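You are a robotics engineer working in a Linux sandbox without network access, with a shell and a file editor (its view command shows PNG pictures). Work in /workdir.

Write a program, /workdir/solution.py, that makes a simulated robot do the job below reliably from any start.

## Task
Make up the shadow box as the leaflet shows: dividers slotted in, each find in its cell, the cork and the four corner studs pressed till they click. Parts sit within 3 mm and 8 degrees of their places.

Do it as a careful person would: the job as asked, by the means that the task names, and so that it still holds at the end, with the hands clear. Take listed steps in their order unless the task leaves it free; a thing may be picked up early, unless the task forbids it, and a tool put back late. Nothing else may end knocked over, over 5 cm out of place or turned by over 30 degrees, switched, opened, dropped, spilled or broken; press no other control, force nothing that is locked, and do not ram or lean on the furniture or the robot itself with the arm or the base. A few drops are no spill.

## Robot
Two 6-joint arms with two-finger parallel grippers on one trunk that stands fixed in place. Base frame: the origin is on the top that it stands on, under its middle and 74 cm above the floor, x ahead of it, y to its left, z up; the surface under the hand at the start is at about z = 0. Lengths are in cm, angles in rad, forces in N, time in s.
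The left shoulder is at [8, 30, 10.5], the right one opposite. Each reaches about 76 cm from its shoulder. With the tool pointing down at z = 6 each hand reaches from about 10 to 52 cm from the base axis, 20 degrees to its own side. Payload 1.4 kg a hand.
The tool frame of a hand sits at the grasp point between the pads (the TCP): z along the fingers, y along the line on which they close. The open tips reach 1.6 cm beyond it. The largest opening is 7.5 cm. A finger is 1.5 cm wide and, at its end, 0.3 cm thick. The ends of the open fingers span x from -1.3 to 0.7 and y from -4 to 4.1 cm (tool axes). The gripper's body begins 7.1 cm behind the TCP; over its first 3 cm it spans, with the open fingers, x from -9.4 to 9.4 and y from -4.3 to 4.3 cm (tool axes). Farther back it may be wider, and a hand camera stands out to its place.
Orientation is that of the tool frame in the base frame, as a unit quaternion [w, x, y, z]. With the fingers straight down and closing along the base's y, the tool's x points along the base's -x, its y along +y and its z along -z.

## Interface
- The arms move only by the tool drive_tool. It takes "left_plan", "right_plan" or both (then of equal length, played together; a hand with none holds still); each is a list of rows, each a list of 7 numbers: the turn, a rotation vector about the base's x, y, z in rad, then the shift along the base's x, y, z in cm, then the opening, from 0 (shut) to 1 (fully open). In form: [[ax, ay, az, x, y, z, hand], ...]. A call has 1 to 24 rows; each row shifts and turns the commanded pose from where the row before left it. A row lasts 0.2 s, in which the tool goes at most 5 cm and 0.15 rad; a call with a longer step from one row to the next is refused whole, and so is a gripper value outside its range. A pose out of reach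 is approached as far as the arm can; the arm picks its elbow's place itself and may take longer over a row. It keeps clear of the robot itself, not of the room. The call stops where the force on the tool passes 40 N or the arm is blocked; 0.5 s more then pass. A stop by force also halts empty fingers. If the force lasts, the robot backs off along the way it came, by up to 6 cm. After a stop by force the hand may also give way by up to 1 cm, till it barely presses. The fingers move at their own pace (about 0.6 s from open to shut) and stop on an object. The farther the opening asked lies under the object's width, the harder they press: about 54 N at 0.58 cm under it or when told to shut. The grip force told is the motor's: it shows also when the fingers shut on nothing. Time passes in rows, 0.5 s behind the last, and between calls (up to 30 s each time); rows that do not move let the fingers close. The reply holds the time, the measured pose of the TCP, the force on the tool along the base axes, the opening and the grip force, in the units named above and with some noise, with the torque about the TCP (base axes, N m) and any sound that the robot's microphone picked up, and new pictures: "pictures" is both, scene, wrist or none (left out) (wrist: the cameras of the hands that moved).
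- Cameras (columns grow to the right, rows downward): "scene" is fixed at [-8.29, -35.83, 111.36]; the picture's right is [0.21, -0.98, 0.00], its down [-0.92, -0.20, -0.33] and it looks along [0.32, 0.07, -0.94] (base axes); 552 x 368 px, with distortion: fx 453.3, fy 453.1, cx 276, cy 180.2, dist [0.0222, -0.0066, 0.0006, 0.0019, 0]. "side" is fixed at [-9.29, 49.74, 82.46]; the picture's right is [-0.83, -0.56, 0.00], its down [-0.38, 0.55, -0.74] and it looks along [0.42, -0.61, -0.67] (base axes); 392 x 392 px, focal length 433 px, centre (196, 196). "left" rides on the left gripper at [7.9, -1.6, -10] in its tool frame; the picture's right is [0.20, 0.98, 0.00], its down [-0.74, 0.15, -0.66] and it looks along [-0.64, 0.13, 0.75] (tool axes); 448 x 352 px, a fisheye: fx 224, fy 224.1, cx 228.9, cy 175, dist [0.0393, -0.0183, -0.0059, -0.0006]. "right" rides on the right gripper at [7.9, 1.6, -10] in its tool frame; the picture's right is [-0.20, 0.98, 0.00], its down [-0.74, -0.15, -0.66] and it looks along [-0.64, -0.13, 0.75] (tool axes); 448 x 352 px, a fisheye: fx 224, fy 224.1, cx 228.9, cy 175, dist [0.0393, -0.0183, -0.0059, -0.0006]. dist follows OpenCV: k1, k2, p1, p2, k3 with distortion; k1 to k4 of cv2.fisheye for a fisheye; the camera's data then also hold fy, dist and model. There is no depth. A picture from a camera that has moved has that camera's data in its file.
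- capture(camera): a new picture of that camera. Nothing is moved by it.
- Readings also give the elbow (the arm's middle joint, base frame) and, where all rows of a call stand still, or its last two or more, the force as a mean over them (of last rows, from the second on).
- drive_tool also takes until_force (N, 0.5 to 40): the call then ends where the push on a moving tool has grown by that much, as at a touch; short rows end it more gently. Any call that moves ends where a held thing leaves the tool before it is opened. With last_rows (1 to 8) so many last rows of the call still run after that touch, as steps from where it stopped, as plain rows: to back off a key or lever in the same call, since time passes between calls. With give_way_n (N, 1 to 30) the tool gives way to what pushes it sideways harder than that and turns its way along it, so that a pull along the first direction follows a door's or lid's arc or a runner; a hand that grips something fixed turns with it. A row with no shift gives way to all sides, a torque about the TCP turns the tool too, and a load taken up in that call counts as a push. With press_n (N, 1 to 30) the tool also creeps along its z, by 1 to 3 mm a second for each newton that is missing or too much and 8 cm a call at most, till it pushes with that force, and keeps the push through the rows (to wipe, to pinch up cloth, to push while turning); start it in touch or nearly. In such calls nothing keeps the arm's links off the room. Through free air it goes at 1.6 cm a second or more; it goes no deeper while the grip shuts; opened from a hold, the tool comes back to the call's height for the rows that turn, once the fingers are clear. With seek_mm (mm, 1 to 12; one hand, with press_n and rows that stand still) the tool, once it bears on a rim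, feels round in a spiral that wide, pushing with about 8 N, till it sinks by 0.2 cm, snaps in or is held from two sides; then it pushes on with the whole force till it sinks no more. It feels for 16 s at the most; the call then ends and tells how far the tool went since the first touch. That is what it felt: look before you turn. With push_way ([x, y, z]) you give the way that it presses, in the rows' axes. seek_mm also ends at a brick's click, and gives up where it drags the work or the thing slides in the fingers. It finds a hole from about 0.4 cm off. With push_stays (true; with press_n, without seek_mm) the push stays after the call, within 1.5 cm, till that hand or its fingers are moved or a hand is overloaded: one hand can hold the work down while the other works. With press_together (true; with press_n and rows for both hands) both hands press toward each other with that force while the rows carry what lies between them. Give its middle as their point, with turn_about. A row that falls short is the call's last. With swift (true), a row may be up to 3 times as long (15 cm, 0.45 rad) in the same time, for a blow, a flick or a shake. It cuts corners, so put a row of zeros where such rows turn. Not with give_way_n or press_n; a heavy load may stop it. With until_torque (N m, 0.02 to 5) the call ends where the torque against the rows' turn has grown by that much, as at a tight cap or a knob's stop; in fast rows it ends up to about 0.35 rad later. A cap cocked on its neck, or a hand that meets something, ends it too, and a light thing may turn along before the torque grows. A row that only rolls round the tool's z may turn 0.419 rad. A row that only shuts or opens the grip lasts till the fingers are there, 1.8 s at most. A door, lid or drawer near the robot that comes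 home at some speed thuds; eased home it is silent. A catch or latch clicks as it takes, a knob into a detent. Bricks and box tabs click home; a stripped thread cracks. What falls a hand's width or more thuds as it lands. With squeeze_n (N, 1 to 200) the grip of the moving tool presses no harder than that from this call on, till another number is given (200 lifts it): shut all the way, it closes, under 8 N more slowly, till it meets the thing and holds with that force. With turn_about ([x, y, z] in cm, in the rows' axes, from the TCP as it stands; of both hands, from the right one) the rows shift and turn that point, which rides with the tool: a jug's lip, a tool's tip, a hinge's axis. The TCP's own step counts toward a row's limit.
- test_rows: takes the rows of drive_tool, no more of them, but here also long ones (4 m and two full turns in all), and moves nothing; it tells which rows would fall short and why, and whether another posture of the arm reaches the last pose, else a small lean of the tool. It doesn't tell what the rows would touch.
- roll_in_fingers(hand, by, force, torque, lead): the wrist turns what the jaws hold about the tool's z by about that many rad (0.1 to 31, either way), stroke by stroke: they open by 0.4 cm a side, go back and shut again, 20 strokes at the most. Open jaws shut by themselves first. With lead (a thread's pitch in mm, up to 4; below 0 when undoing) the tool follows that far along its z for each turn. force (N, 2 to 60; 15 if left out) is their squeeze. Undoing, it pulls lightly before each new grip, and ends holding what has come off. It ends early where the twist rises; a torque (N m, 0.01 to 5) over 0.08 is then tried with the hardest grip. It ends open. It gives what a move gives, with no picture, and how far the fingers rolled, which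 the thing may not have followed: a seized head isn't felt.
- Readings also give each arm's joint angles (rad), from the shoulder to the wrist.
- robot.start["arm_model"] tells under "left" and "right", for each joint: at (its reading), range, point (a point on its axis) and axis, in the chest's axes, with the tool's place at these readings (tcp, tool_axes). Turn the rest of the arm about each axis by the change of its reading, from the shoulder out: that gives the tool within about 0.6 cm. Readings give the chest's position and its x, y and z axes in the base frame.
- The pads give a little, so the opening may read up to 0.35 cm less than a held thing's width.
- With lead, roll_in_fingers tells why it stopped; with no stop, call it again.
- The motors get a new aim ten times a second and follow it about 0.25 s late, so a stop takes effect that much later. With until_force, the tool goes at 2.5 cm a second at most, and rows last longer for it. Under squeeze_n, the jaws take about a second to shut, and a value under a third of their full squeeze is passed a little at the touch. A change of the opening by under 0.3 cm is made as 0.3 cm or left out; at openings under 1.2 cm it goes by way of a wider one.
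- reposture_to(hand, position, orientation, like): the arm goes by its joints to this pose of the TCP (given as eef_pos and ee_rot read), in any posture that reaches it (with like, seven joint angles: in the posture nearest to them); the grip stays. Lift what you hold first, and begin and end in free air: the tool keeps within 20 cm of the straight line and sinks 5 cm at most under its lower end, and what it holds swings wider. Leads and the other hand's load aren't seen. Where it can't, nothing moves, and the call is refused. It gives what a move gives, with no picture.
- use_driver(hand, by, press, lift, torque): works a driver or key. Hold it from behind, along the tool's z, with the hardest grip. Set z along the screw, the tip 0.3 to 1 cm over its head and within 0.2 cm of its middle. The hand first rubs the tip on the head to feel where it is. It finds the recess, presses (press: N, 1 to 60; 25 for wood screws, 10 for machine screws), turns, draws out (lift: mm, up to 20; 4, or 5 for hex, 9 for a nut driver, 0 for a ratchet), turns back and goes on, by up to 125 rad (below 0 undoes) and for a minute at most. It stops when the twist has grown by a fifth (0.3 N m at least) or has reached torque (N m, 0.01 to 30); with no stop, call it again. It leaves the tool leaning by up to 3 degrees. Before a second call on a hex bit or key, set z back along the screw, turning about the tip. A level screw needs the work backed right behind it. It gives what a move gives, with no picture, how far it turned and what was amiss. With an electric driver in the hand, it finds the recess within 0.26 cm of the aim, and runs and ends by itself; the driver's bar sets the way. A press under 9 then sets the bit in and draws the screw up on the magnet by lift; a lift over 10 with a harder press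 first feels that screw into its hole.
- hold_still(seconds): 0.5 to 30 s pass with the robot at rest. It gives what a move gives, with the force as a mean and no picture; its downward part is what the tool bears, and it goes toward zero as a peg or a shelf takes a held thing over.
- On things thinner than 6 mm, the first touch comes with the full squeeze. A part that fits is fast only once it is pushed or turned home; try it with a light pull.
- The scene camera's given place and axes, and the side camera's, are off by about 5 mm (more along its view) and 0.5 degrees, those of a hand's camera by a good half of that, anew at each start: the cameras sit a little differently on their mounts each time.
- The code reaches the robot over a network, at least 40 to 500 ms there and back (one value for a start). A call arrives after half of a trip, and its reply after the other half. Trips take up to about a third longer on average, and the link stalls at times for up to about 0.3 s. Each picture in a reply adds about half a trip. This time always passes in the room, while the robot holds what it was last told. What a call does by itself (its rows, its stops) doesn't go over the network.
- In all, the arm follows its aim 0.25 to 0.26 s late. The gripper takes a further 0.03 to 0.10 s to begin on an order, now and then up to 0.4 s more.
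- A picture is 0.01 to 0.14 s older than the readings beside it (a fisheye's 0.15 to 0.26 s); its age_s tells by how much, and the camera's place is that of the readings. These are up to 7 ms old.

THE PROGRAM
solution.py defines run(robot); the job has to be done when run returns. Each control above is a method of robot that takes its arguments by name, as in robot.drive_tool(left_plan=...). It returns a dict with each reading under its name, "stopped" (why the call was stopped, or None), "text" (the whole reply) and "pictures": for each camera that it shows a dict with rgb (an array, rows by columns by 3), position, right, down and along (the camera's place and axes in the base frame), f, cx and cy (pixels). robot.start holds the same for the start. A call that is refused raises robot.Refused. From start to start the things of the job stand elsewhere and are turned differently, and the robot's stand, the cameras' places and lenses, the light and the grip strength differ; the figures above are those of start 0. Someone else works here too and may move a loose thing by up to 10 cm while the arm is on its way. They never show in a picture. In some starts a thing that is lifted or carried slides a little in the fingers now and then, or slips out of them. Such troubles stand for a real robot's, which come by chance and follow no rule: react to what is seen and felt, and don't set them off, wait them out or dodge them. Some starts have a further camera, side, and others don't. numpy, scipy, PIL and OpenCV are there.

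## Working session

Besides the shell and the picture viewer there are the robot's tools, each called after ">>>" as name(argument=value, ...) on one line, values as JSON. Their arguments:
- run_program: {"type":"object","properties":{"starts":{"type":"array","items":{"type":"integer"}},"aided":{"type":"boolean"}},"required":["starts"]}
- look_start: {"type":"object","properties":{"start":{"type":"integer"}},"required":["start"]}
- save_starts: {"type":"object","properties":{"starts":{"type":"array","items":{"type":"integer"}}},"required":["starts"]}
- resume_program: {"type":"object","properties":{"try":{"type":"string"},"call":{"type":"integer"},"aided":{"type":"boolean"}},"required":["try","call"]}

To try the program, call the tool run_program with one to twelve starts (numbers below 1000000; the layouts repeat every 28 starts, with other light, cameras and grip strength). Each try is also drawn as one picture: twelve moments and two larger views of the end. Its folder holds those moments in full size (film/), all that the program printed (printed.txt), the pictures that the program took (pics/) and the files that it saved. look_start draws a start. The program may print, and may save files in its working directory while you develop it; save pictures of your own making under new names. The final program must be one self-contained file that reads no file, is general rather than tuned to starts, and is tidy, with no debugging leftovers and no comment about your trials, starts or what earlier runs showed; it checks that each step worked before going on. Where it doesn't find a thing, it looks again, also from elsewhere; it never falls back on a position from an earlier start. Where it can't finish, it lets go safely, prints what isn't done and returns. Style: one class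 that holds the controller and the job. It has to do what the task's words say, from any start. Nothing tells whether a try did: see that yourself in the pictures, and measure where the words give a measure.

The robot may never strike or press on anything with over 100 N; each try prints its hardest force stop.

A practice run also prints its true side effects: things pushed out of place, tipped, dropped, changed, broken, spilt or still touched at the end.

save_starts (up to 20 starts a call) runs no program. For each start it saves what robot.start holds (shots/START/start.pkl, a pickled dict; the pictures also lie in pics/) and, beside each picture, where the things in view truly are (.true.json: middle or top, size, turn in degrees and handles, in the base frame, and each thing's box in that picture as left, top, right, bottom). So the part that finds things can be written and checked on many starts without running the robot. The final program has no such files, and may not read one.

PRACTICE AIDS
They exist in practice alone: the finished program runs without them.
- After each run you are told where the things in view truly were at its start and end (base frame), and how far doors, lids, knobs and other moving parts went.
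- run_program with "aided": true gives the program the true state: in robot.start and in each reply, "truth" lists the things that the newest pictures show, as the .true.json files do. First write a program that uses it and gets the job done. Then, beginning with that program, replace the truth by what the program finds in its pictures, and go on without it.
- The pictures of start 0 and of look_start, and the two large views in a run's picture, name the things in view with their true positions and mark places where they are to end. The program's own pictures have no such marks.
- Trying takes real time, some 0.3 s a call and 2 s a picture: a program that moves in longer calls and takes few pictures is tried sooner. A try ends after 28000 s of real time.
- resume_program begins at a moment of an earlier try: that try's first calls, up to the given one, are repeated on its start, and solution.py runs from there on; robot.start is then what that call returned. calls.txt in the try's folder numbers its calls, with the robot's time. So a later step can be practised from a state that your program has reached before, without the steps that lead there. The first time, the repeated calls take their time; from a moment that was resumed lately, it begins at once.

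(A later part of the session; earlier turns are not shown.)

```bash
cd /workdir; cat src/e_things.py; cat tools/ed.py tools/lib.py tools/heldtest.py tools/replay.py
```

```text
# ------------------------------------------------------------------------------------------ the things

FLOOR, RIM = 0.66, 3.14
BOX_LENGTH, BOX_WIDTH, INNER_LENGTH, INNER_WIDTH = 12.9, 7.2, 11.8, 6.1  # all from the middle
CORNER_PINS = [(i * 12.35, j * 6.65) for i, j in ((-1, -1), (-1, 1), (1, 1), (1, -1))]


def cell(column, row):
    """The middle of a cell; columns count from the leaflet's left, row 1 is the far one and -1 the near one."""
    return (column - 1.5) * 6, row * 3.15


def box_model():
    cones, blocks, lines = [], [], []

    def post(place, radius, bottom, top, rounded=False):
        cones.append((*place, radius, radius, bottom, top - rounded * radius * 0.6))
        lines.extend([circle(*place, radius, bottom, 0.4), circle(*place, radius * (0.7 if rounded else 1), top, 0.4)])

    def block(place, a, b, bottom, top):
        blocks.append((*place, a, b, bottom, top))
        lines.append(block_edges(*blocks[-1]))

    for place in (cell(0, 1), cell(3, -1)):
        post(place, 0.28, FLOOR, 2.52, rounded=True)
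    for place in (cell(0, -1), cell(3, 1)):
        post(place, 0.79, FLOOR, 2.13)
        post(place, 0.285, 2.13, 4.1, rounded=True)
    post(cell(2, 1), 1.43, FLOOR, 1.29)
    lines.append(circle(*cell(2, 1), 1.06, 1.29, 0.4))
    post(cell(2, -1), 1.05, FLOOR, 1.56)
    post(cell(2, -1), 0.52, 1.56, 2.96, rounded=True)
    block(cell(1, 1), 0.79, 1.49, FLOOR, 2.31)
    block(cell(1, 1), 0.27, 0.77, 2.31, 2.78)
    block(cell(1, -1), 1.48, 2.59, FLOOR, 2.46)
    lines.append(rectangle(*cell(1, -1), 1.14, 2.26, 2.46))
    cones += [(*place, 0.17, 0.17, RIM, 3.7) for place in CORNER_PINS]
    lines.append(rectangle(0, 0, BOX_LENGTH, BOX_WIDTH, RIM))
    for side in (-1, 1):
        blocks += [(side * 12.35, 0, 0.55, BOX_WIDTH, 0, RIM), (0, side * 6.65, BOX_LENGTH, 0.55, 0, RIM)]
        for x in (-9, -3, 3, 9):
            lines += [rectangle(x * 1.004, side * 3.19, 2.68, 2.87, FLOOR, 0.75),
                      line((x - 2.5, side * INNER_WIDTH, RIM), (x + 2.5, side * INNER_WIDTH, RIM), 0.6)]
        for other in (-1, 1):
            x, y = side * INNER_LENGTH, side * INNER_WIDTH
            lines += [line((x, other * 0.5, RIM), (x, other * 5.8, RIM), 0.6),
                      line((x, other * 0.23, 1), (x, other * 0.23, RIM), 0.7)]
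            lines += [line((slot + other * 0.23, y, 1), (slot + other * 0.23, y, RIM), 0.7) for slot in (-6, 0, 6)]
    return model(cones, blocks, lines)


def open_fingers_model():
    """The outline of the fully open fingers as a hand's camera sees them, in the tool's axes."""
    lines = []
    for side in (-1, 1):
        outer, knee, shoulder, back, middle, root, tip, tip_end = (
            (x, side * (FULL_OPENING / 2 + y), z) for x, y, z in
            ((0.63, 0.298, 1.3), (0.66, 0.731, -1.25), (0.678, 2.192, -4.8), (-0.504, -0.018, 1.5),
             (-3.264, 0.097, -1.6), (-5.355, 0.249, -4), (0.522, 0, 1.6), (0.522, 0.12, 1.6)))
        lines += [line(outer, knee, 0.3), line(knee, shoulder), line(back, middle), line(middle, root, 0.7),
                  line(tip, tip_end, 0.04)]
    return model(lines=lines)


def fingers_model(opening):
    """The fingers and the front of the gripper's body as blocks, in the tool's axes."""
    levels, backs, thicknesses = np.array(FINGER_SECTIONS)[::-1].T
    blocks = [(-4.3, 0, 5.1, 4.3, -11, -6.5)]
    for z in np.arange(TIP, -6.5, -0.45):
        back, thickness = np.interp(z - 0.3, levels, backs), np.interp(z - 0.3, levels, thicknesses)
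        blocks += [((0.66 + back) / 2, side * (opening + thickness) / 2, (0.66 - back) / 2, thickness / 2, z - 0.45, z)
                   for side in (-1, 1)]
    return model(blocks=blocks)


def rack_model():
    clips = [(i * 4, y + j * 0.53, 0.78, 0.27, PLATE, 1.2) for i in (-1, 1) for j in (-1, 1) for y in (-6.75, -2.25, 2.25, 6.75)]
    return model(blocks=[(0, 0, RACK_WIDTH, RACK_LENGTH, 0, PLATE), *clips])


def divider_model(half_length, notches, from_top):
    """A strip that stands on its edge along x, notched to half its height."""
    open_side, whole_side, middle = (2.55, 0.03, 1.27) if from_top else (0.03, 2.55, 1.3)
    ends = [-half_length, *[x + side * 0.26 for x in notches for side in (-1, 1)], half_length]
    corners, blocks = [], [(0, 0, half_length, 0.205, *sorted((whole_side, middle)))]
    for a, b in zip(ends[::2], ends[1::2]):
        corners += [(a, middle), (a, open_side), (b, open_side), (b, middle)]
        blocks.append(((a + b) / 2, 0, (b - a) / 2, 0.205, 0.03, 2.55))
    corners[0], corners[-1] = (-half_length, whole_side), (half_length, whole_side)
    lines = []
    for (x, z), (next_x, next_z) in zip(corners, corners[1:] + corners[:1]):
        lines += [line((x, y, z), (next_x, y, next_z), 0.7 if z == next_z else 0.25) for y in (-0.205, 0.205)]
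        lines.append(line((x, -0.16, z), (x, 0.16, z), 0.05))
    return model(blocks=blocks, lines=lines)


def disc_model(radius):
    return turned_model([(radius, radius, 0.03, 0.77)], [(radius, 0.03), (radius, 0.77), (0.36, 0.77)])


def cog_model(teeth, radius, half_tooth):
    tooth = [(radius - 0.23, -half_tooth), (radius, -half_tooth), (radius, half_tooth), (radius - 0.23, half_tooth)]
    corners = [corner for k in range(teeth) for corner in tooth @ flat_pose(0, 0, -2 * np.pi * (k + 0.6) / teeth)[:2, :2]]
    return model([(0, 0, radius - 0.05, radius - 0.05, 0, 0.78)], lines=[outline(corners, 0.78, 1), circle(0, 0, 0.36, 0.78, 0.22)])


def domino_model():
    pips = [circle(i * 0.55, j * 1.1 + i * 0.55, 0.165, 0.86) for i in (-1, 0, 1) for j in (-1, 1)]
    block = (0, 0, 1.085, 2.18, 0.03, 0.86)
    return model(blocks=[block], lines=[block_edges(*block, 0.3), *pips])


def mask_model():
    """The mask with its hair toward y: the strokes of its outline, ears, face, brows, eyes, nose, hair and mouth."""
    strokes = [[(0, 2.22), (0.34, 2.01), (0.69, 1.68), (0.95, 1.16), (1.1, 0.51), (1.08, -0.49), (1.03, -0.97),
                (0.82, -1.44), (0.52, -1.87), (0, -2.21)],
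               [(1.27, 0.08), (1.45, -0.19), (1.47, -0.52), (1.28, -0.92), (1.1, -0.98)],
               [(0.54, 1.5), (0.71, 0.91), (0.79, 0.36), (0.78, -0.89), (0.6, -1.39), (0.43, -1.77)],
               [(0, -0.06), (0.35, 0.33), (0.72, 0.33)], [(0.17, -0.2), (0.52, -0.13), (0.7, 0)],
               [(0.13, -0.3), (0.13, -0.87), (0.24, -1.13), (0, -1.25)], [(0, 0.55), (0.37, 0.9), (0.6, 0.89)],
               [(0, 1.52), (0.55, 1.62)], [(0, -1.52), (0.3, -1.57), (0, -1.77)]]
    lines = [outline(np.multiply(stroke, (side, 1)), 0.88, 0.22, closed=False) for stroke in strokes for side in (-1, 1)]
    return model([(0, y, 0.8, 0.8, 0, 0.87) for y in (-1.45, 1.45)],
                 [(0, 0, 1.12, 1.4, 0, 0.87), (0, -0.42, 1.5, 0.45, 0, 0.87)], lines, drawn=True)


PLATE, RACK_LENGTH, RACK_WIDTH = 0.5, 8.5, 5.5
FEET = model([(0, 0, 5, 5, 0, 4)], [(6, y, 3.6, 10.1, 0, 0.2) for y in (-30, 30)])  # of the mast and the arms
BOX, RACK, OPEN_FINGERS = box_model(), rack_model(), open_fingers_model()
SPOOL = turned_model([(1.17, 1.17, 0, 0.33), (1.14, 1.14, 0.33, 2.47), (1.17, 1.17, 2.47, 2.8)],
                     [(1.17, 0), (1.17, 2.47), (1.17, 2.8), (0.355, 2.8)])
BOTTLE = turned_model([(0.98, 0.98, 0, 2.05), (0.776, 0.776, 2.05, 2.75), (0.837, 0.837, 2.75, 3.03)],
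                      [(0.98, 0), (0.776, 2.31), (0.837, 3.03), (0.574, 3.04)])
CORK = turned_model([(0.38, 0.6, 0, 0.4), (0.7, 0.78, 0.4, 1.4)], [(0.38, 0), (0.7, 0.4), (0.78, 1.4)])
THIMBLE = turned_model([(0.96, 0.6, 0, 2.14)], [(0.96, 0), (0.605, 2.14)])
STUD = turned_model([(0.62, 0.62, 0, 0.56)], [(0.62, 0)], dome=(0.62, 0.56, 0.42))


def kind_of(name, solid, colours, goals, entry, band, holds, period=0.0, pressed=False, play=0.1, bright=False):
    """A kind of part.

    Its colour, as (warmth, greenness), lies between a pale and a strong one; a bright part is lighter than the table.
    Its goals are its bottom's poses in the box. It meets what takes it at the height entry, where it may be off by play.
    The fingers take it by the band between two heights, at one of its holds (width, x, y, the tool's yaw).
    Its period is the least turn that leaves it as it was; a round part has none.
    """
    width = holds[0][0]
    height = sum(solid.dome[1:]) if solid.dome else solid.lines[:, 2].max()
    steps = np.arange(-90, 91) * 0.15
    plane = np.stack(np.meshgrid(steps, steps[70:111], [0]), -1).reshape(-1, 3)
    tall = (0, 0, 0, 0, -9, 9)
    gap = distance_to(model(solid.cones + tall, solid.blocks + tall), plane)
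    spins = [flat_pose(0, 0, turn) for turn in np.arange(0, 2 * np.pi - 0.01, period or 15 * DEG)]
    return Record(name=name, solid=solid, colours=np.array(colours), goals=goals, entry=entry, band=band, holds=holds, period=period,
                  spins=spins, pressed=pressed, play=play, bright=bright, racked=width < 1, height=height,
                  radius=norm(plane[gap < 0.1], axis=1).max(), face=plane[gap < -min(0.3, 0.35 * width)] + (0, 0, height),
                  around=plane[(gap > 0.35) & (gap < 0.8), :2])


def in_cell(column, row, z):
    return [flat_pose(*cell(column, row), 0, z)]


def across(width, teeth=np.inf):
    """The one hold of a round part; on a cog it puts two teeth against each finger."""
    return [(width, 0, 0, 2 * np.pi * 0.1 / teeth + np.pi / 2)]


WOOD = (0.4, 0.07), (0.6, 0.09)
KINDS = [  # in the leaflet's order
    kind_of("long divider", divider_model(12.13, (-6, 0, 6), True), WOOD, [flat_pose(0, 0, 0, FLOOR)], RIM, (1.3, 2.55),
            [(0.4, -4.2, 0, 0), (0.4, 1.6, 0, 0)], np.pi, play=0.05),
    kind_of("short divider", divider_model(6.41, (0,), False), WOOD, [flat_pose(x, 0, np.pi / 2, FLOOR) for x in (-6, 0, 6)],
            RIM, (1.3, 2.55), [(0.4, -2.2, 0, 0)], np.pi, play=0.05),
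    kind_of("bottle", BOTTLE, ((-0.35, -0.07), (-1.3, -0.11)), in_cell(2, 1, FLOOR), 1.29, (1.0, 2.0), across(2.0), play=0.05),
    kind_of("teal spool", SPOOL, ((-0.7, 0.34), (-1.05, 0.51)), in_cell(3, -1, FLOOR), 2.52, (1.5, 2.8), across(2.35)),
    kind_of("red spool", SPOOL, ((0.8, -0.37), (1.25, -0.54)), in_cell(0, 1, FLOOR), 2.52, (1.5, 2.8), across(2.35)),
    kind_of("cork", CORK, ((0.62, 0.12), (0.8, 0.12)), in_cell(2, 1, FLOOR + 2.6), FLOOR + 3.1, (0.7, 1.4), across(1.6), pressed=True),
    kind_of("large bead", disc_model(1.46), ((0.5, -0.02), (1.5, 0.11)), in_cell(0, -1, 2.13), 4.1, (0.1, 0.8), across(3.0)),
    kind_of("large cog", cog_model(14, 1.66, 0.18), ((0.5, 0.14), (1.0, 0.29)), in_cell(3, 1, 2.13), 4.1, (0.1, 0.8),
            across(3.35, 14), 2 * np.pi / 14),
    kind_of("small bead", disc_model(1.0), ((0.0, 0.28), (0.12, 0.55)), in_cell(0, -1, 2.93), 4.1, (0.15, 0.8), across(2.1)),
    kind_of("small cog", cog_model(10, 1.12, 0.16), ((-0.08, 0.01), (0.0, 0.02)), in_cell(3, 1, 2.93), 4.1, (0.15, 0.8),
            across(2.25, 10), 2 * np.pi / 10, bright=True),
    kind_of("thimble", THIMBLE, ((-0.08, 0.02), (0.06, 0.04)), in_cell(2, -1, 1.56), 2.96, (0.3, 1.1), across(1.75)),
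    kind_of("domino", domino_model(), ((-0.07, 0.02), (0.18, 0.04)), in_cell(1, -1, 2.2), 2.42, (0.35, 0.9),
            [(2.2, 0, 0, np.pi / 2), (4.4, 0, 0, 0)], np.pi, bright=True),
    kind_of("mask", mask_model(), ((0.05, 0.01), (0.24, 0.02)), in_cell(1, 1, 2.31), 2.78, (0.1, 0.9),
            [(3.1, 0, -0.37, -np.pi / 2), (3.1, 0, -0.37, np.pi / 2), (4.5, 0, 0, 0), (4.5, 0, 0, np.pi)], 2 * np.pi),
    kind_of("corner stud", STUD, ((0.5, 0.17), (1.35, 0.38)), [flat_pose(*pin, 0, RIM) for pin in CORNER_PINS], 3.7, (0.15, 0.6),
            across(1.25), pressed=True)]
LEANS = np.array([0, 10, -10, 20, -20, 30, -30, 38, -38, 45]) * DEG
CELL_POINTS = np.array([(x, y, 2) for x in np.linspace(-12, 12, 7) for y in (-6, 0, 6)])
PAD = np.array([(x, 0, z) for z in np.arange(TIP, -1.3, -0.05) for x in np.arange(0.63, -3, -0.05)
                if x > np.interp(z, (-1.25, TIP), (-3.0, -0.5))])


def hold_pose(kind, hold, lean, aside=0.0):
    """The tool's pose in a part's axes: the fingers' lowest corner at the foot of its band, the pads' middle aside from the hold."""
    T = tool_pose((0, 0, 0), 0, lean)
    pad = apply(T, PAD)
    lift = kind.band[0] - pad[:, 2].min()
    touching = pad[pad[:, 2] + lift < min(kind.band[1], kind.band[0] + 0.8)]
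    return flat_pose(*hold[1:]) @ shifted(T, (aside - touching[:, 0].mean(), 0, lift))


def grips_of(kind):
    """All ways to grip a part, the handiest first; each has a width, a price and the tool's pose in the part's axes."""
    grips = [Record(width=hold[0], pose=hold_pose(kind, hold, lean, aside),
                    price=4 * lean ** 2 + 4 * abs(aside) + 1.5 * (hold[0] > kind.holds[0][0]))
             for hold in kind.holds for lean in LEANS for aside in ((0,) if kind.racked or lean > 0.55 else (0, 0.55, -0.55))]
    return sorted(grips, key=lambda grip: grip.price)


GRIPS = {kind.name: grips_of(kind) for kind in KINDS}
LEAFLET_WIDTH, LEAFLET_HEIGHT, LEAFLET_LEAN = 21.0, 28.0, 30 * DEG  # half the width; the height along its slope


def leaflet_gap(points):
    """The distance of points from the leaflet and its stand; its foot lies along y and it leans toward x."""
    x, y, z = points.T
    sin, cos = np.sin(LEAFLET_LEAN), np.cos(LEAFLET_LEAN)
    gaps = np.stack([np.maximum(z * sin - x * cos, x - 22), abs(y) - LEAFLET_WIDTH, z - LEAFLET_HEIGHT * cos])
    return norm(np.maximum(gaps, 0), axis=0) + np.minimum(gaps.max(0), 0)


def sub(p,a,b,count=1):
    p='/workdir/'+p; s=open(p).read(); assert a in s,(p,a); open(p,'w').write(s.replace(a,b,count))
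def between(p,a,b,new):
    p='/workdir/'+p; s=open(p).read(); i=s.index(a); j=s.index(b,i) if b else len(s); open(p,'w').write(s[:i]+new+s[j:])
# dev loader: executes the source pieces in one namespace
import glob as _g, pickle, sys, time, json, os
import hashlib as _h
_src=''.join(open(_f).read() for _f in sorted(_g.glob('/workdir/src/[a-z]_*.py'))) if not os.environ.get('SRC') else open(os.environ['SRC']).read()
_f='/workdir/build/all_%s.py'%_h.md5(_src.encode()).hexdigest()[:6]
if not os.path.exists(_f): open(_f,'w').write(_src)
exec(compile(_src,_f,'exec'),globals()); SOURCE=_f
np.set_printoptions(precision=3,suppress=True,linewidth=170)
from mont import mont
def draw(view,solid,T,s=3,others=(),im=None,col=(255,255,0),r=8):
    if im is None: im=cv2.resize(np.clip(view.image,0,255).astype(np.uint8)[...,::-1],None,fx=s,fy=s,interpolation=cv2.INTER_CUBIC)
    for u in seen_edges(view,solid,T,others)[1]: cv2.circle(im,tuple(int(v) for v in ((u+.5)*s-.5)*8),r,col,-1,cv2.LINE_AA,3)
    return im
def crop(im,uv,s,half):
    c=((np.asarray(uv)+.5)*s).astype(int); h=int(half*s); p=cv2.copyMakeBorder(im,h,h,h,h,cv2.BORDER_CONSTANT)
    c=np.clip(c,0,[im.shape[1],im.shape[0]]); return p[c[1]:c[1]+2*h,c[0]:c[0]+2*h][::-1,::-1].copy()
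# heldtest.py RUN... : refit the held part in the first pictures after each pick
from replay import *
import collections
from multiprocessing import Pool
def one(run):
    out=[];L=log_of(run);job=None
    for i,(n,s,kind,hand) in enumerate(L):
        if s.startswith('close True'):
            job=job_at(run,n+1); job.held.width=getattr(job.held,'width',kind.holds[0][0]); k=0; p0=job.held.pose.copy()
        if s.startswith('held merit') and job and k<3:
            k+=1; v=view_at(job,run,n); job.fit_held(v); r=job.held.last
            out.append((kind.name,run,n,r.merit,r.share,offset(p0,job.held.pose),job.held.doubt))
    return out
if __name__=='__main__':
    runs=[os.path.basename(d) for p in sys.argv[1:] for d in sorted(glob.glob(f'/workdir/runs/{p}*'))]
    R=sum(Pool(2).map(one,runs),[]); pickle.dump(R,open('/tmp/held.pkl','wb'))
    for k in KINDS:
        r=[x for x in R if x[0]==k.name]
        if r: m=np.array([x[3] for x in r]); o=np.array([x[5] for x in r]); print('%-14s n %3d merit med %.2f min %.2f <.5: %d slid %d'%(k.name,len(r),np.median(m),m.min(),(m<.5).sum(),sum(x[6]>0 for x in r)),'rms',np.sqrt((o**2).mean(0))[[0,1,2,5]].round(2))
    print([(x[0][:7],x[1][9:],x[2],round(x[3],2),round(x[4],2)) for x in R if x[3]<.5 or x[6]>0])
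# helpers to look at recorded runs with the job's state from the snapshots
from dev import *
import glob,re
def snaps(run): return sorted((int(re.search(r'snap_(\d+)',f).group(1)),f) for f in glob.glob(f'/workdir/runs/{run}/snap_*'))
_C={}
def calls_of(run):
    if run not in _C: _C.clear(); _C[run]=calls(f'/workdir/runs/{run}/calls.pkl')
    return _C[run]
def job_at(run,n,after=False):
    C=calls_of(run); S=snaps(run); f=([f for m,f in S if m>=n] or [S[-1][1]])[0] if after else [f for m,f in S if m<n][-1]
    job=ShadowBoxJob(Record(start=C[0][2])); d=pickle.load(open(f,'rb')); job.__dict__.update(d)
    for p in job.parts:
        k=[k for k in KINDS if k.name==p.kind.name][0]
        if p.seat is not None: p.seat=min(k.goals,key=lambda g:norm(g[:2,3]-p.seat[:2,3]))
        p.kind=k
    if job.held and isinstance(job.held.part,int): job.held.part=job.parts[job.held.part]
    return job
def view_at(job,run,n):
    C=calls_of(run); m=n
    while 'time' not in C[m][2]: m-=1
    job.reply=C[m][2]
    while not C[n][2].get('pictures'): n-=1
    name,p=list(C[n][2]['pictures'].items())[0]; return job.view_of(name,p)
def log_of(run):
    out=[]; kind=hand=None
    for l in open(f'/workdir/runs/{run}/log.txt'):
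        m=re.match(r'#(\d+) t\d+ +(.*)',l)
        if not m: continue
        p=re.match(r'PLAN (.*) (left|right) lean',m.group(2))
        if p: kind=[k for k in KINDS if k.name==p.group(1)][0]; hand=p.group(2)
        out.append((int(m.group(1)),m.group(2),kind,hand))
    return out
def fits_of(run): return calls(f'/workdir/runs/{run}/fits.pkl')
```

```bash
cd /workdir; cat src/a_geometry.py src/b_arm.py; cat tools/plantest.py
```

```text
"""Make up the shadow box: slot in the dividers, set each find in its cell, press in the cork and the studs.

The hand cameras do the measuring. Each arm is calibrated against the box, each part is fitted as a
solid model on the table, in the fingers and in its place, and the soft arm is servoed onto the target.
Lengths are in cm and angles in rad; poses are 4 x 4 matrices.
"""
from functools import lru_cache
from types import SimpleNamespace as Record

import cv2
import numpy as np
from scipy.ndimage import gaussian_filter1d
from scipy.optimize import linear_sum_assignment

cv2.setNumThreads(1)
norm = np.linalg.norm
DEG = np.pi / 180
HANDS = ("left", "right")
OTHER = {"left": "right", "right": "left"}


# ---------------------------------------------------------------------------------------------- poses

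def pose(place=(0, 0, 0), turn=(0, 0, 0)):
    """The pose at a place, turned by a rotation vector."""
    T = np.eye(4)
    T[:3, :3] = cv2.Rodrigues(np.array(turn, float))[0]
    T[:3, 3] = place
    return T


def flat_pose(x, y, yaw=0.0, z=0.0):
    return pose((x, y, z), (0, 0, yaw))


def inverse(T):
    out = np.eye(4)
    out[:3, :3] = T[:3, :3].T
    out[:3, 3] = -T[:3, 3] @ T[:3, :3]
    return out


def apply(T, points):
    return np.asarray(points) @ T[:3, :3].T + T[:3, 3]


def turn_of(T):
    """The rotation vector of a pose."""
    return cv2.Rodrigues(T[:3, :3])[0].ravel()


def offset(A, B):
    """Pose B in the axes of pose A, as [shift, turn]."""
    D = inverse(A) @ B
    return np.r_[D[:3, 3], turn_of(D)]


def nudged(T, step):
    """The pose moved by [shift, turn] in its own axes."""
    return T @ pose(step[:3], step[3:])


def shifted(T, shift):
    """The pose moved along the axes that it is given in."""
    return pose(shift) @ T


def raised(T, height):
    return shifted(T, (0, 0, height))


def yaw_of(T):
    return np.arctan2(T[1, 0], T[0, 0])


def tilt_of(T):
    return np.arccos(np.clip(T[2, 2], -1, 1))


def levelled(T, z=0.0):
    return flat_pose(T[0, 3], T[1, 3], yaw_of(T), z)


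def wrap(angle, period=2 * np.pi):
    return (angle + period / 2) % period - period / 2


def tool_pose(place, yaw, lean=0.0):
    """The tool pointing down, its camera looking along yaw, its fingers leaning that way by lean."""
    return pose(place, (0, 0, yaw)) @ pose(turn=(0, np.pi - lean, 0))


def pose_from_reading(place, quaternion):
    w, v = quaternion[0], np.array(quaternion[1:], float)
    return pose(place, v / max(norm(v), 1e-9) * 2 * np.arctan2(norm(v), w))


def pose_from_axes(place, axes):
    u, _, vt = np.linalg.svd(np.array(axes, float).T)
    T = pose(place)
    T[:3, :3] = u @ vt
    return T


# ------------------------------------------------------------------------------------------------ arm

SHOULDER = {"left": np.array([6, 30, 10.5]), "right": np.array([6, -30, 10.5])}
MIRROR = {"left": np.diag([1.0, -1, 1, 1]), "right": np.eye(4)}
JOINT_LOW = np.array([-2.583, -1.536, 0.035, -1.536, 0.035, -2.059])
JOINT_HIGH = np.array([3.019, 2.059, 3.054, 1.536, 3.107, 2.059])
JOINT_STIFFNESS = np.array([8000, 8000, 6500, 750, 1000, 1000])  # N cm per rad
UPPER_ARM, FOREARM, WRIST = 26.4, np.array([-6, 0, 24.5]), 7.4
TCP_FROM_WRIST = np.array([4.4, 0, 16.63])
CAMERA_MOUNT = pose_from_axes((7.88, 1.63, -10), [(-0.203, 0.9792, 0), (-0.7384, -0.153, -0.6568),
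                                                  (-0.6431, -0.1334, 0.754)])
CAMERA = {"right": CAMERA_MOUNT, "left": MIRROR["left"] @ CAMERA_MOUNT @ np.diag([-1.0, 1, 1, 1])}
FULL_OPENING = 7.5
TIP = 1.6  # how far the fingertips reach beyond the TCP
QUARTER_TURN = pose(turn=(-np.pi / 2, 0, 0))


def forward(hand, q):
    """The poses of the upper arm, the forearm, the wrist and the tool at these joint angles."""
    upper = pose(turn=(0, 0, q[0])) @ pose((2, 0, 0), (0, q[1], 0))
    fore = upper @ pose((0, 0, UPPER_ARM), (0, q[2], 0))
    wrist = fore @ pose(FOREARM, (0, q[3], 0))
    tool = wrist @ pose((0, 0, WRIST), (q[4], 0, 0)) @ pose(turn=(0, q[5], 0)) @ QUARTER_TURN @ pose(TCP_FROM_WRIST)
    return pose(SHOULDER[hand]) @ MIRROR[hand] @ np.array([upper, fore, wrist, tool]) @ MIRROR[hand]


def joints_for(hand, T):
    """The joint angles that give this tool pose, or None where it is too far."""
    T = MIRROR[hand] @ shifted(T, -SHOULDER[hand]) @ MIRROR[hand]
    wrist = apply(T, -TCP_FROM_WRIST)
    azimuth = np.arctan2(wrist[1], wrist[0])
    T = pose(turn=(0, 0, -azimuth)) @ T
    pitch, swing = np.arctan2(T[0, 2], T[2, 2]) % (2 * np.pi), np.arccos(np.clip(T[1, 2], -1, 1))
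    roll = (pose(turn=(0, pitch, 0)) @ pose(turn=(swing, 0, 0))).T[:3, :3] @ T[:3, 0]
    out, up = np.hypot(*wrist[:2]) - 2 - WRIST * np.sin(pitch), wrist[2] - WRIST * np.cos(pitch)
    length = norm(FOREARM)
    cosine = (out ** 2 + up ** 2 - UPPER_ARM ** 2 - length ** 2) / (2 * UPPER_ARM * length)
    if abs(cosine) > 1:
        return None
    bend = np.arccos(cosine)
    shoulder = np.arctan2(out, up) - np.arctan2(length * np.sin(bend), UPPER_ARM + length * cosine)
    elbow = bend - np.arctan2(FOREARM[0], FOREARM[2])
    return np.array([azimuth, shoulder, elbow, pitch - shoulder - elbow, swing, np.arctan2(-roll[2], roll[0])])


def joint_margin(q):
    """How far the joints are from their ends and the elbow from being stretched."""
    return -1.0 if q is None else min((q - JOINT_LOW).min(), (JOINT_HIGH - q).min(), q[2] - 0.45)


def joint_errors(errors, q):
    """How far the links stand from the motors' readings: six offsets and four sags under gravity."""
    upper, fore, hand = np.sin(np.cumsum(q[1:4]))
    return errors[:6] + [0, errors[6] * upper + errors[7] * fore, errors[8] * fore, errors[9] * hand, 0, 0]


def finger_points(opening, sections):
    """Corners of both fingers in the tool's axes; a section is (z, back x, thickness)."""
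    return np.array([[[(x, side * (opening / 2 + y), z) for x in (0.66, back) for y in (0, thickness)]
                      for z, back, thickness in sections] for side in (-1, 1)])


FINGER_SECTIONS = [(1.6, -0.5, 0.27), (0.7, -1.25, 0.39), (-0.3, -2.1, 0.56), (-1.25, -3.0, 0.73), (-3.2, -4.7, 1.55),
                   (-5.3, -6.4, 2.45), (-7.2, -8.0, 2.45)]
TIP_CORNERS = np.array([(0.63, 0, TIP), (-0.5, 0, TIP), (-3.0, 0, -1.25)])
# Spheres round the links: (index in forward(), x, y, z, radius).
LINK_SPHERES = np.array([(0, 0, 0, 3, 4.5), (0, 0, 0, 8, 4), (0, 0, 0, 13, 4), (0, 0, 0, 19, 4.2), (0, 0, 0, 26.4, 5),
                         (1, -6, 0, 3, 4.8), (1, -6, 0, 11, 3.8), (1, -6, 0, 18, 3.8),
                         (2, 0, 0, 0, 4.2), (2, 0, 0, 7.4, 4), (2, -6, 0, 7.7, 3.3), (3, -4.4, 0, -12, 3.5), (3, 3.5, 0, -11.5, 1.5),
                         *[(3, 9.2, y, -11.8, 1.8) for y in (-1.7, 1.7)],
                         *[(3, x, y, -8.2, 2.4) for x in (-7.4, -1) for y in (-2.6, 2.6)]])
HAND_SPHERES = LINK_SPHERES[:, 0] >= 2
FINGER_SPHERES = np.array([(x, y, z, radius) for y in (-1.7, 1.7) for x, z, radius in ((0, 0.3, 1.2), (-0.8, -3.2, 2.5), (-4, -5.2, 2.8))])
# The arms' feet and the mast: (x, y, z, radius).
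FIXED_SPHERES = np.array([*[(6, y, z, 4.8) for y in (-30, 30) for z in (2, 6.5, 11)], (0, 0, 1, 5.8), (0, 0, 6, 4.7),
                          *[(-0.37 * (z - 8), 0, z, 2.8) for z in range(12, 64, 4)]])
# The wider spheres by which the robot keeps its right hand clear of itself; 4 is the base, 5 and 6 are the fingers.
HAND_GUARD = np.array([
    *[(index, x, side * y, z, radius) for side, index in ((1, 5), (-1, 6)) for x, y, z, radius in (
        (-0.3, -0.05, 0.7, 2.3), (0, 0.85, -3.2, 2.3), (-4.4, -0.05, -5.7, 4.1), (0.1, 2.15, -5.9, 2), (-8.9, 2.25, -6.4, 1.8))],
    *[(3, x, side * y, -7.7, radius) for side in (1, -1) for x, y, radius in ((-0.7, 3.4, 2.2), (-7.6, 2.5, 3.2))],
    (3, 9.8, 1.6, -11.8, 1.6), (3, 9.2, 3.1, -11.4, 1.4), (3, 7.5, 1.3, -11.4, 2), (3, -4.6, 0, -13.2, 4.3),
    (2, 0.9, 0, 7.8, 3.6), (2, -6.4, 0, 6.7, 4.8), (2, 0.7, 0, -1.2, 4.3)])
BODY_GUARD = np.array([
    *[(4, x, side * y, z, radius) for side in (1, -1) for x, y, z, radius in (
        (6.4, 22.7, 4.3, 2.8), (5.9, 29.7, 4.7, 3.4), (6, 36.8, 4.3, 3.1), (6.1, 30, 10.2, 5.3))],
    (4, 0.3, 0, 3.5, 3.8), (4, 0, 0, 8.7, 2.2), (4, -1.3, 0, 13.7, 1.1), (4, -2.9, 0, 17.3, 1.7),
    *[(4, -0.37 * (z - 8), 0, z, 2.7) for z in range(22, 64, 4)],
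    (0, 0, 0, 2.4, 3.7), (0, 0, 0, 4.9, 3.7), *[(0, 0, 0, z, 3) for z in (8.5, 13, 18, 23)]])
PARKED = np.array([0, -0.35, 1.35, 0.5, np.pi / 2, 0])


def link_spheres(links, table=LINK_SPHERES):
    """The spheres round an arm whose links stand at these poses, as rows of (x, y, z, radius)."""
    frames = links[table[:, 0].astype(int)]
    return np.c_[np.einsum("nij,nj->ni", frames[:, :3, :3], table[:, 1:4]) + frames[:, :3, 3], table[:, 4]]


def finger_spheres(links):
    return np.c_[apply(links[3], FINGER_SPHERES[:, :3]), FINGER_SPHERES[:, 3]]


def sphere_gaps(some, others):
    return norm(some[:, None, :3] - others[:, :3], axis=2) - some[:, 3:] - others[:, 3]


def body_gaps(links):
    """The gaps from the spheres round the hand to those round the feet, the mast and its own upper arm."""
    arm = link_spheres(links)
    return sphere_gaps(np.vstack([arm[HAND_SPHERES], finger_spheres(links)]), np.vstack([FIXED_SPHERES, arm[LINK_SPHERES[:, 0] == 0]]))


def guard_gap(q, opening):
    """About how far an arm is from where the robot would refuse to take it."""
    links = forward("right", q)
    links = np.array([*links, np.eye(4), *[links[3] @ pose((0, side * opening / 2, 0)) for side in (1, -1)]])
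    return sphere_gaps(link_spheres(links, HAND_GUARD), link_spheres(links, BODY_GUARD)).min()


def finger_cloud(opening):
    """Points all over the lower part of both fingers, in the tool's axes."""
    sections = np.array(FINGER_SECTIONS)[::-1].T
    z = TIP - np.array([0, 0.3, 0.6, 1, 1.4, 1.9, 2.4, 3, 3.7, 4.5])
    x = np.linspace(0.66, np.interp(z, sections[0], sections[1]), 7)
    y = opening / 2 + np.outer([0, 1], np.interp(z, sections[0], sections[2]))
    return np.stack(np.broadcast_arrays(x[:, None], np.r_[y, -y], z), -1).reshape(-1, 3)


import sys; sys.path.insert(0,'/workdir/tools')
from findtest import *
import glob
def studs_of(job,n):
    """rough stud places from the scene picture"""
    return []
for n in map(int,sys.argv[1:]):
    t=time.process_time(); R=Fake(n); job=ShadowBoxJob(R); job.views=[job.look(k) for k in list(job.reply['pictures'])]; job.map_room()
    tr={}
    for f in glob.glob(f'/workdir/shots/{n}/pics/*true.json'):
        d=json.load(open(f)); d=d if isinstance(d,list) else d.get('things',d)
        for x in d: tr[(x['name'],round(x['centre'][0]),round(x['centre'][1]))]=x
    tr=list(tr.values()); b=[x for x in tr if x['name']=='shadow box'][0]
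    job.state[BOX_STATE]=*b['centre'][:2],b['yaw']*DEG,0
    job.table=np.array([[1,0,75.],[-1,0,20],[0,1,90],[0,-1,90]])
    out=[]
    for k in KINDS:
        xs=[x for x in tr if NAME.get(x['name'],x['name'])==k.name]
        for p,x in zip([p for p in job.parts if p.kind is k],xs): p.pose=flat_pose(*x['centre'][:2],x['yaw']*DEG,x['foot_top_z'][0])
    sd=[p.pose for p in job.parts if p.kind.name=='short divider' and p.pose is not None]
    if len(sd)==3:
        ld=job.parts[0].pose; c=np.mean([s[:2,3] for s in sd],0); sd.sort(key=lambda s:norm(s[:2,3]-ld[:2,3])); u=sd[0][:2,3]-sd[2][:2,3]; job.rack=flat_pose(*(c+u/4),yaw_of(sd[0]))
    for k in KINDS:
        for it in range(12):
            ps=[p for p in job.parts if p.kind is k and p.seat is None and p.pose is not None]
            if not ps: break
            pl=job.plan_for(ps)
            if pl is None: out.append(k.name.upper()+'!'+str(ps[0].pose[:2,3].round())); break
            lean=np.arcsin(norm(pl.grip[:2,2]))/DEG
            out.append(f"{pl.hand[0]}{lean:.0f}"+('*'+k.name if pl.seat is None else '')+(f'({k.name} c{pl.cost:.0f} g{min(guard_gap(q,pl.pick.opening) for q in pl.pick.ends):.1f} w{pl.width} L{norm(pl.pick.lift[:2]):.0f})' if pl.cost>7 or pl.pick.tight else ''))
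            if pl.seat is None: pl.part.pose=pl.target
            else: pl.part.seat=pl.seat
    print(n,'box %.0f,%.0f,%.0f'%(*b['centre'][:2],b['yaw']),'cpu %.0f'%(time.process_time()-t),' '.join(o for o in out if len(o)>3),flush=True)
```

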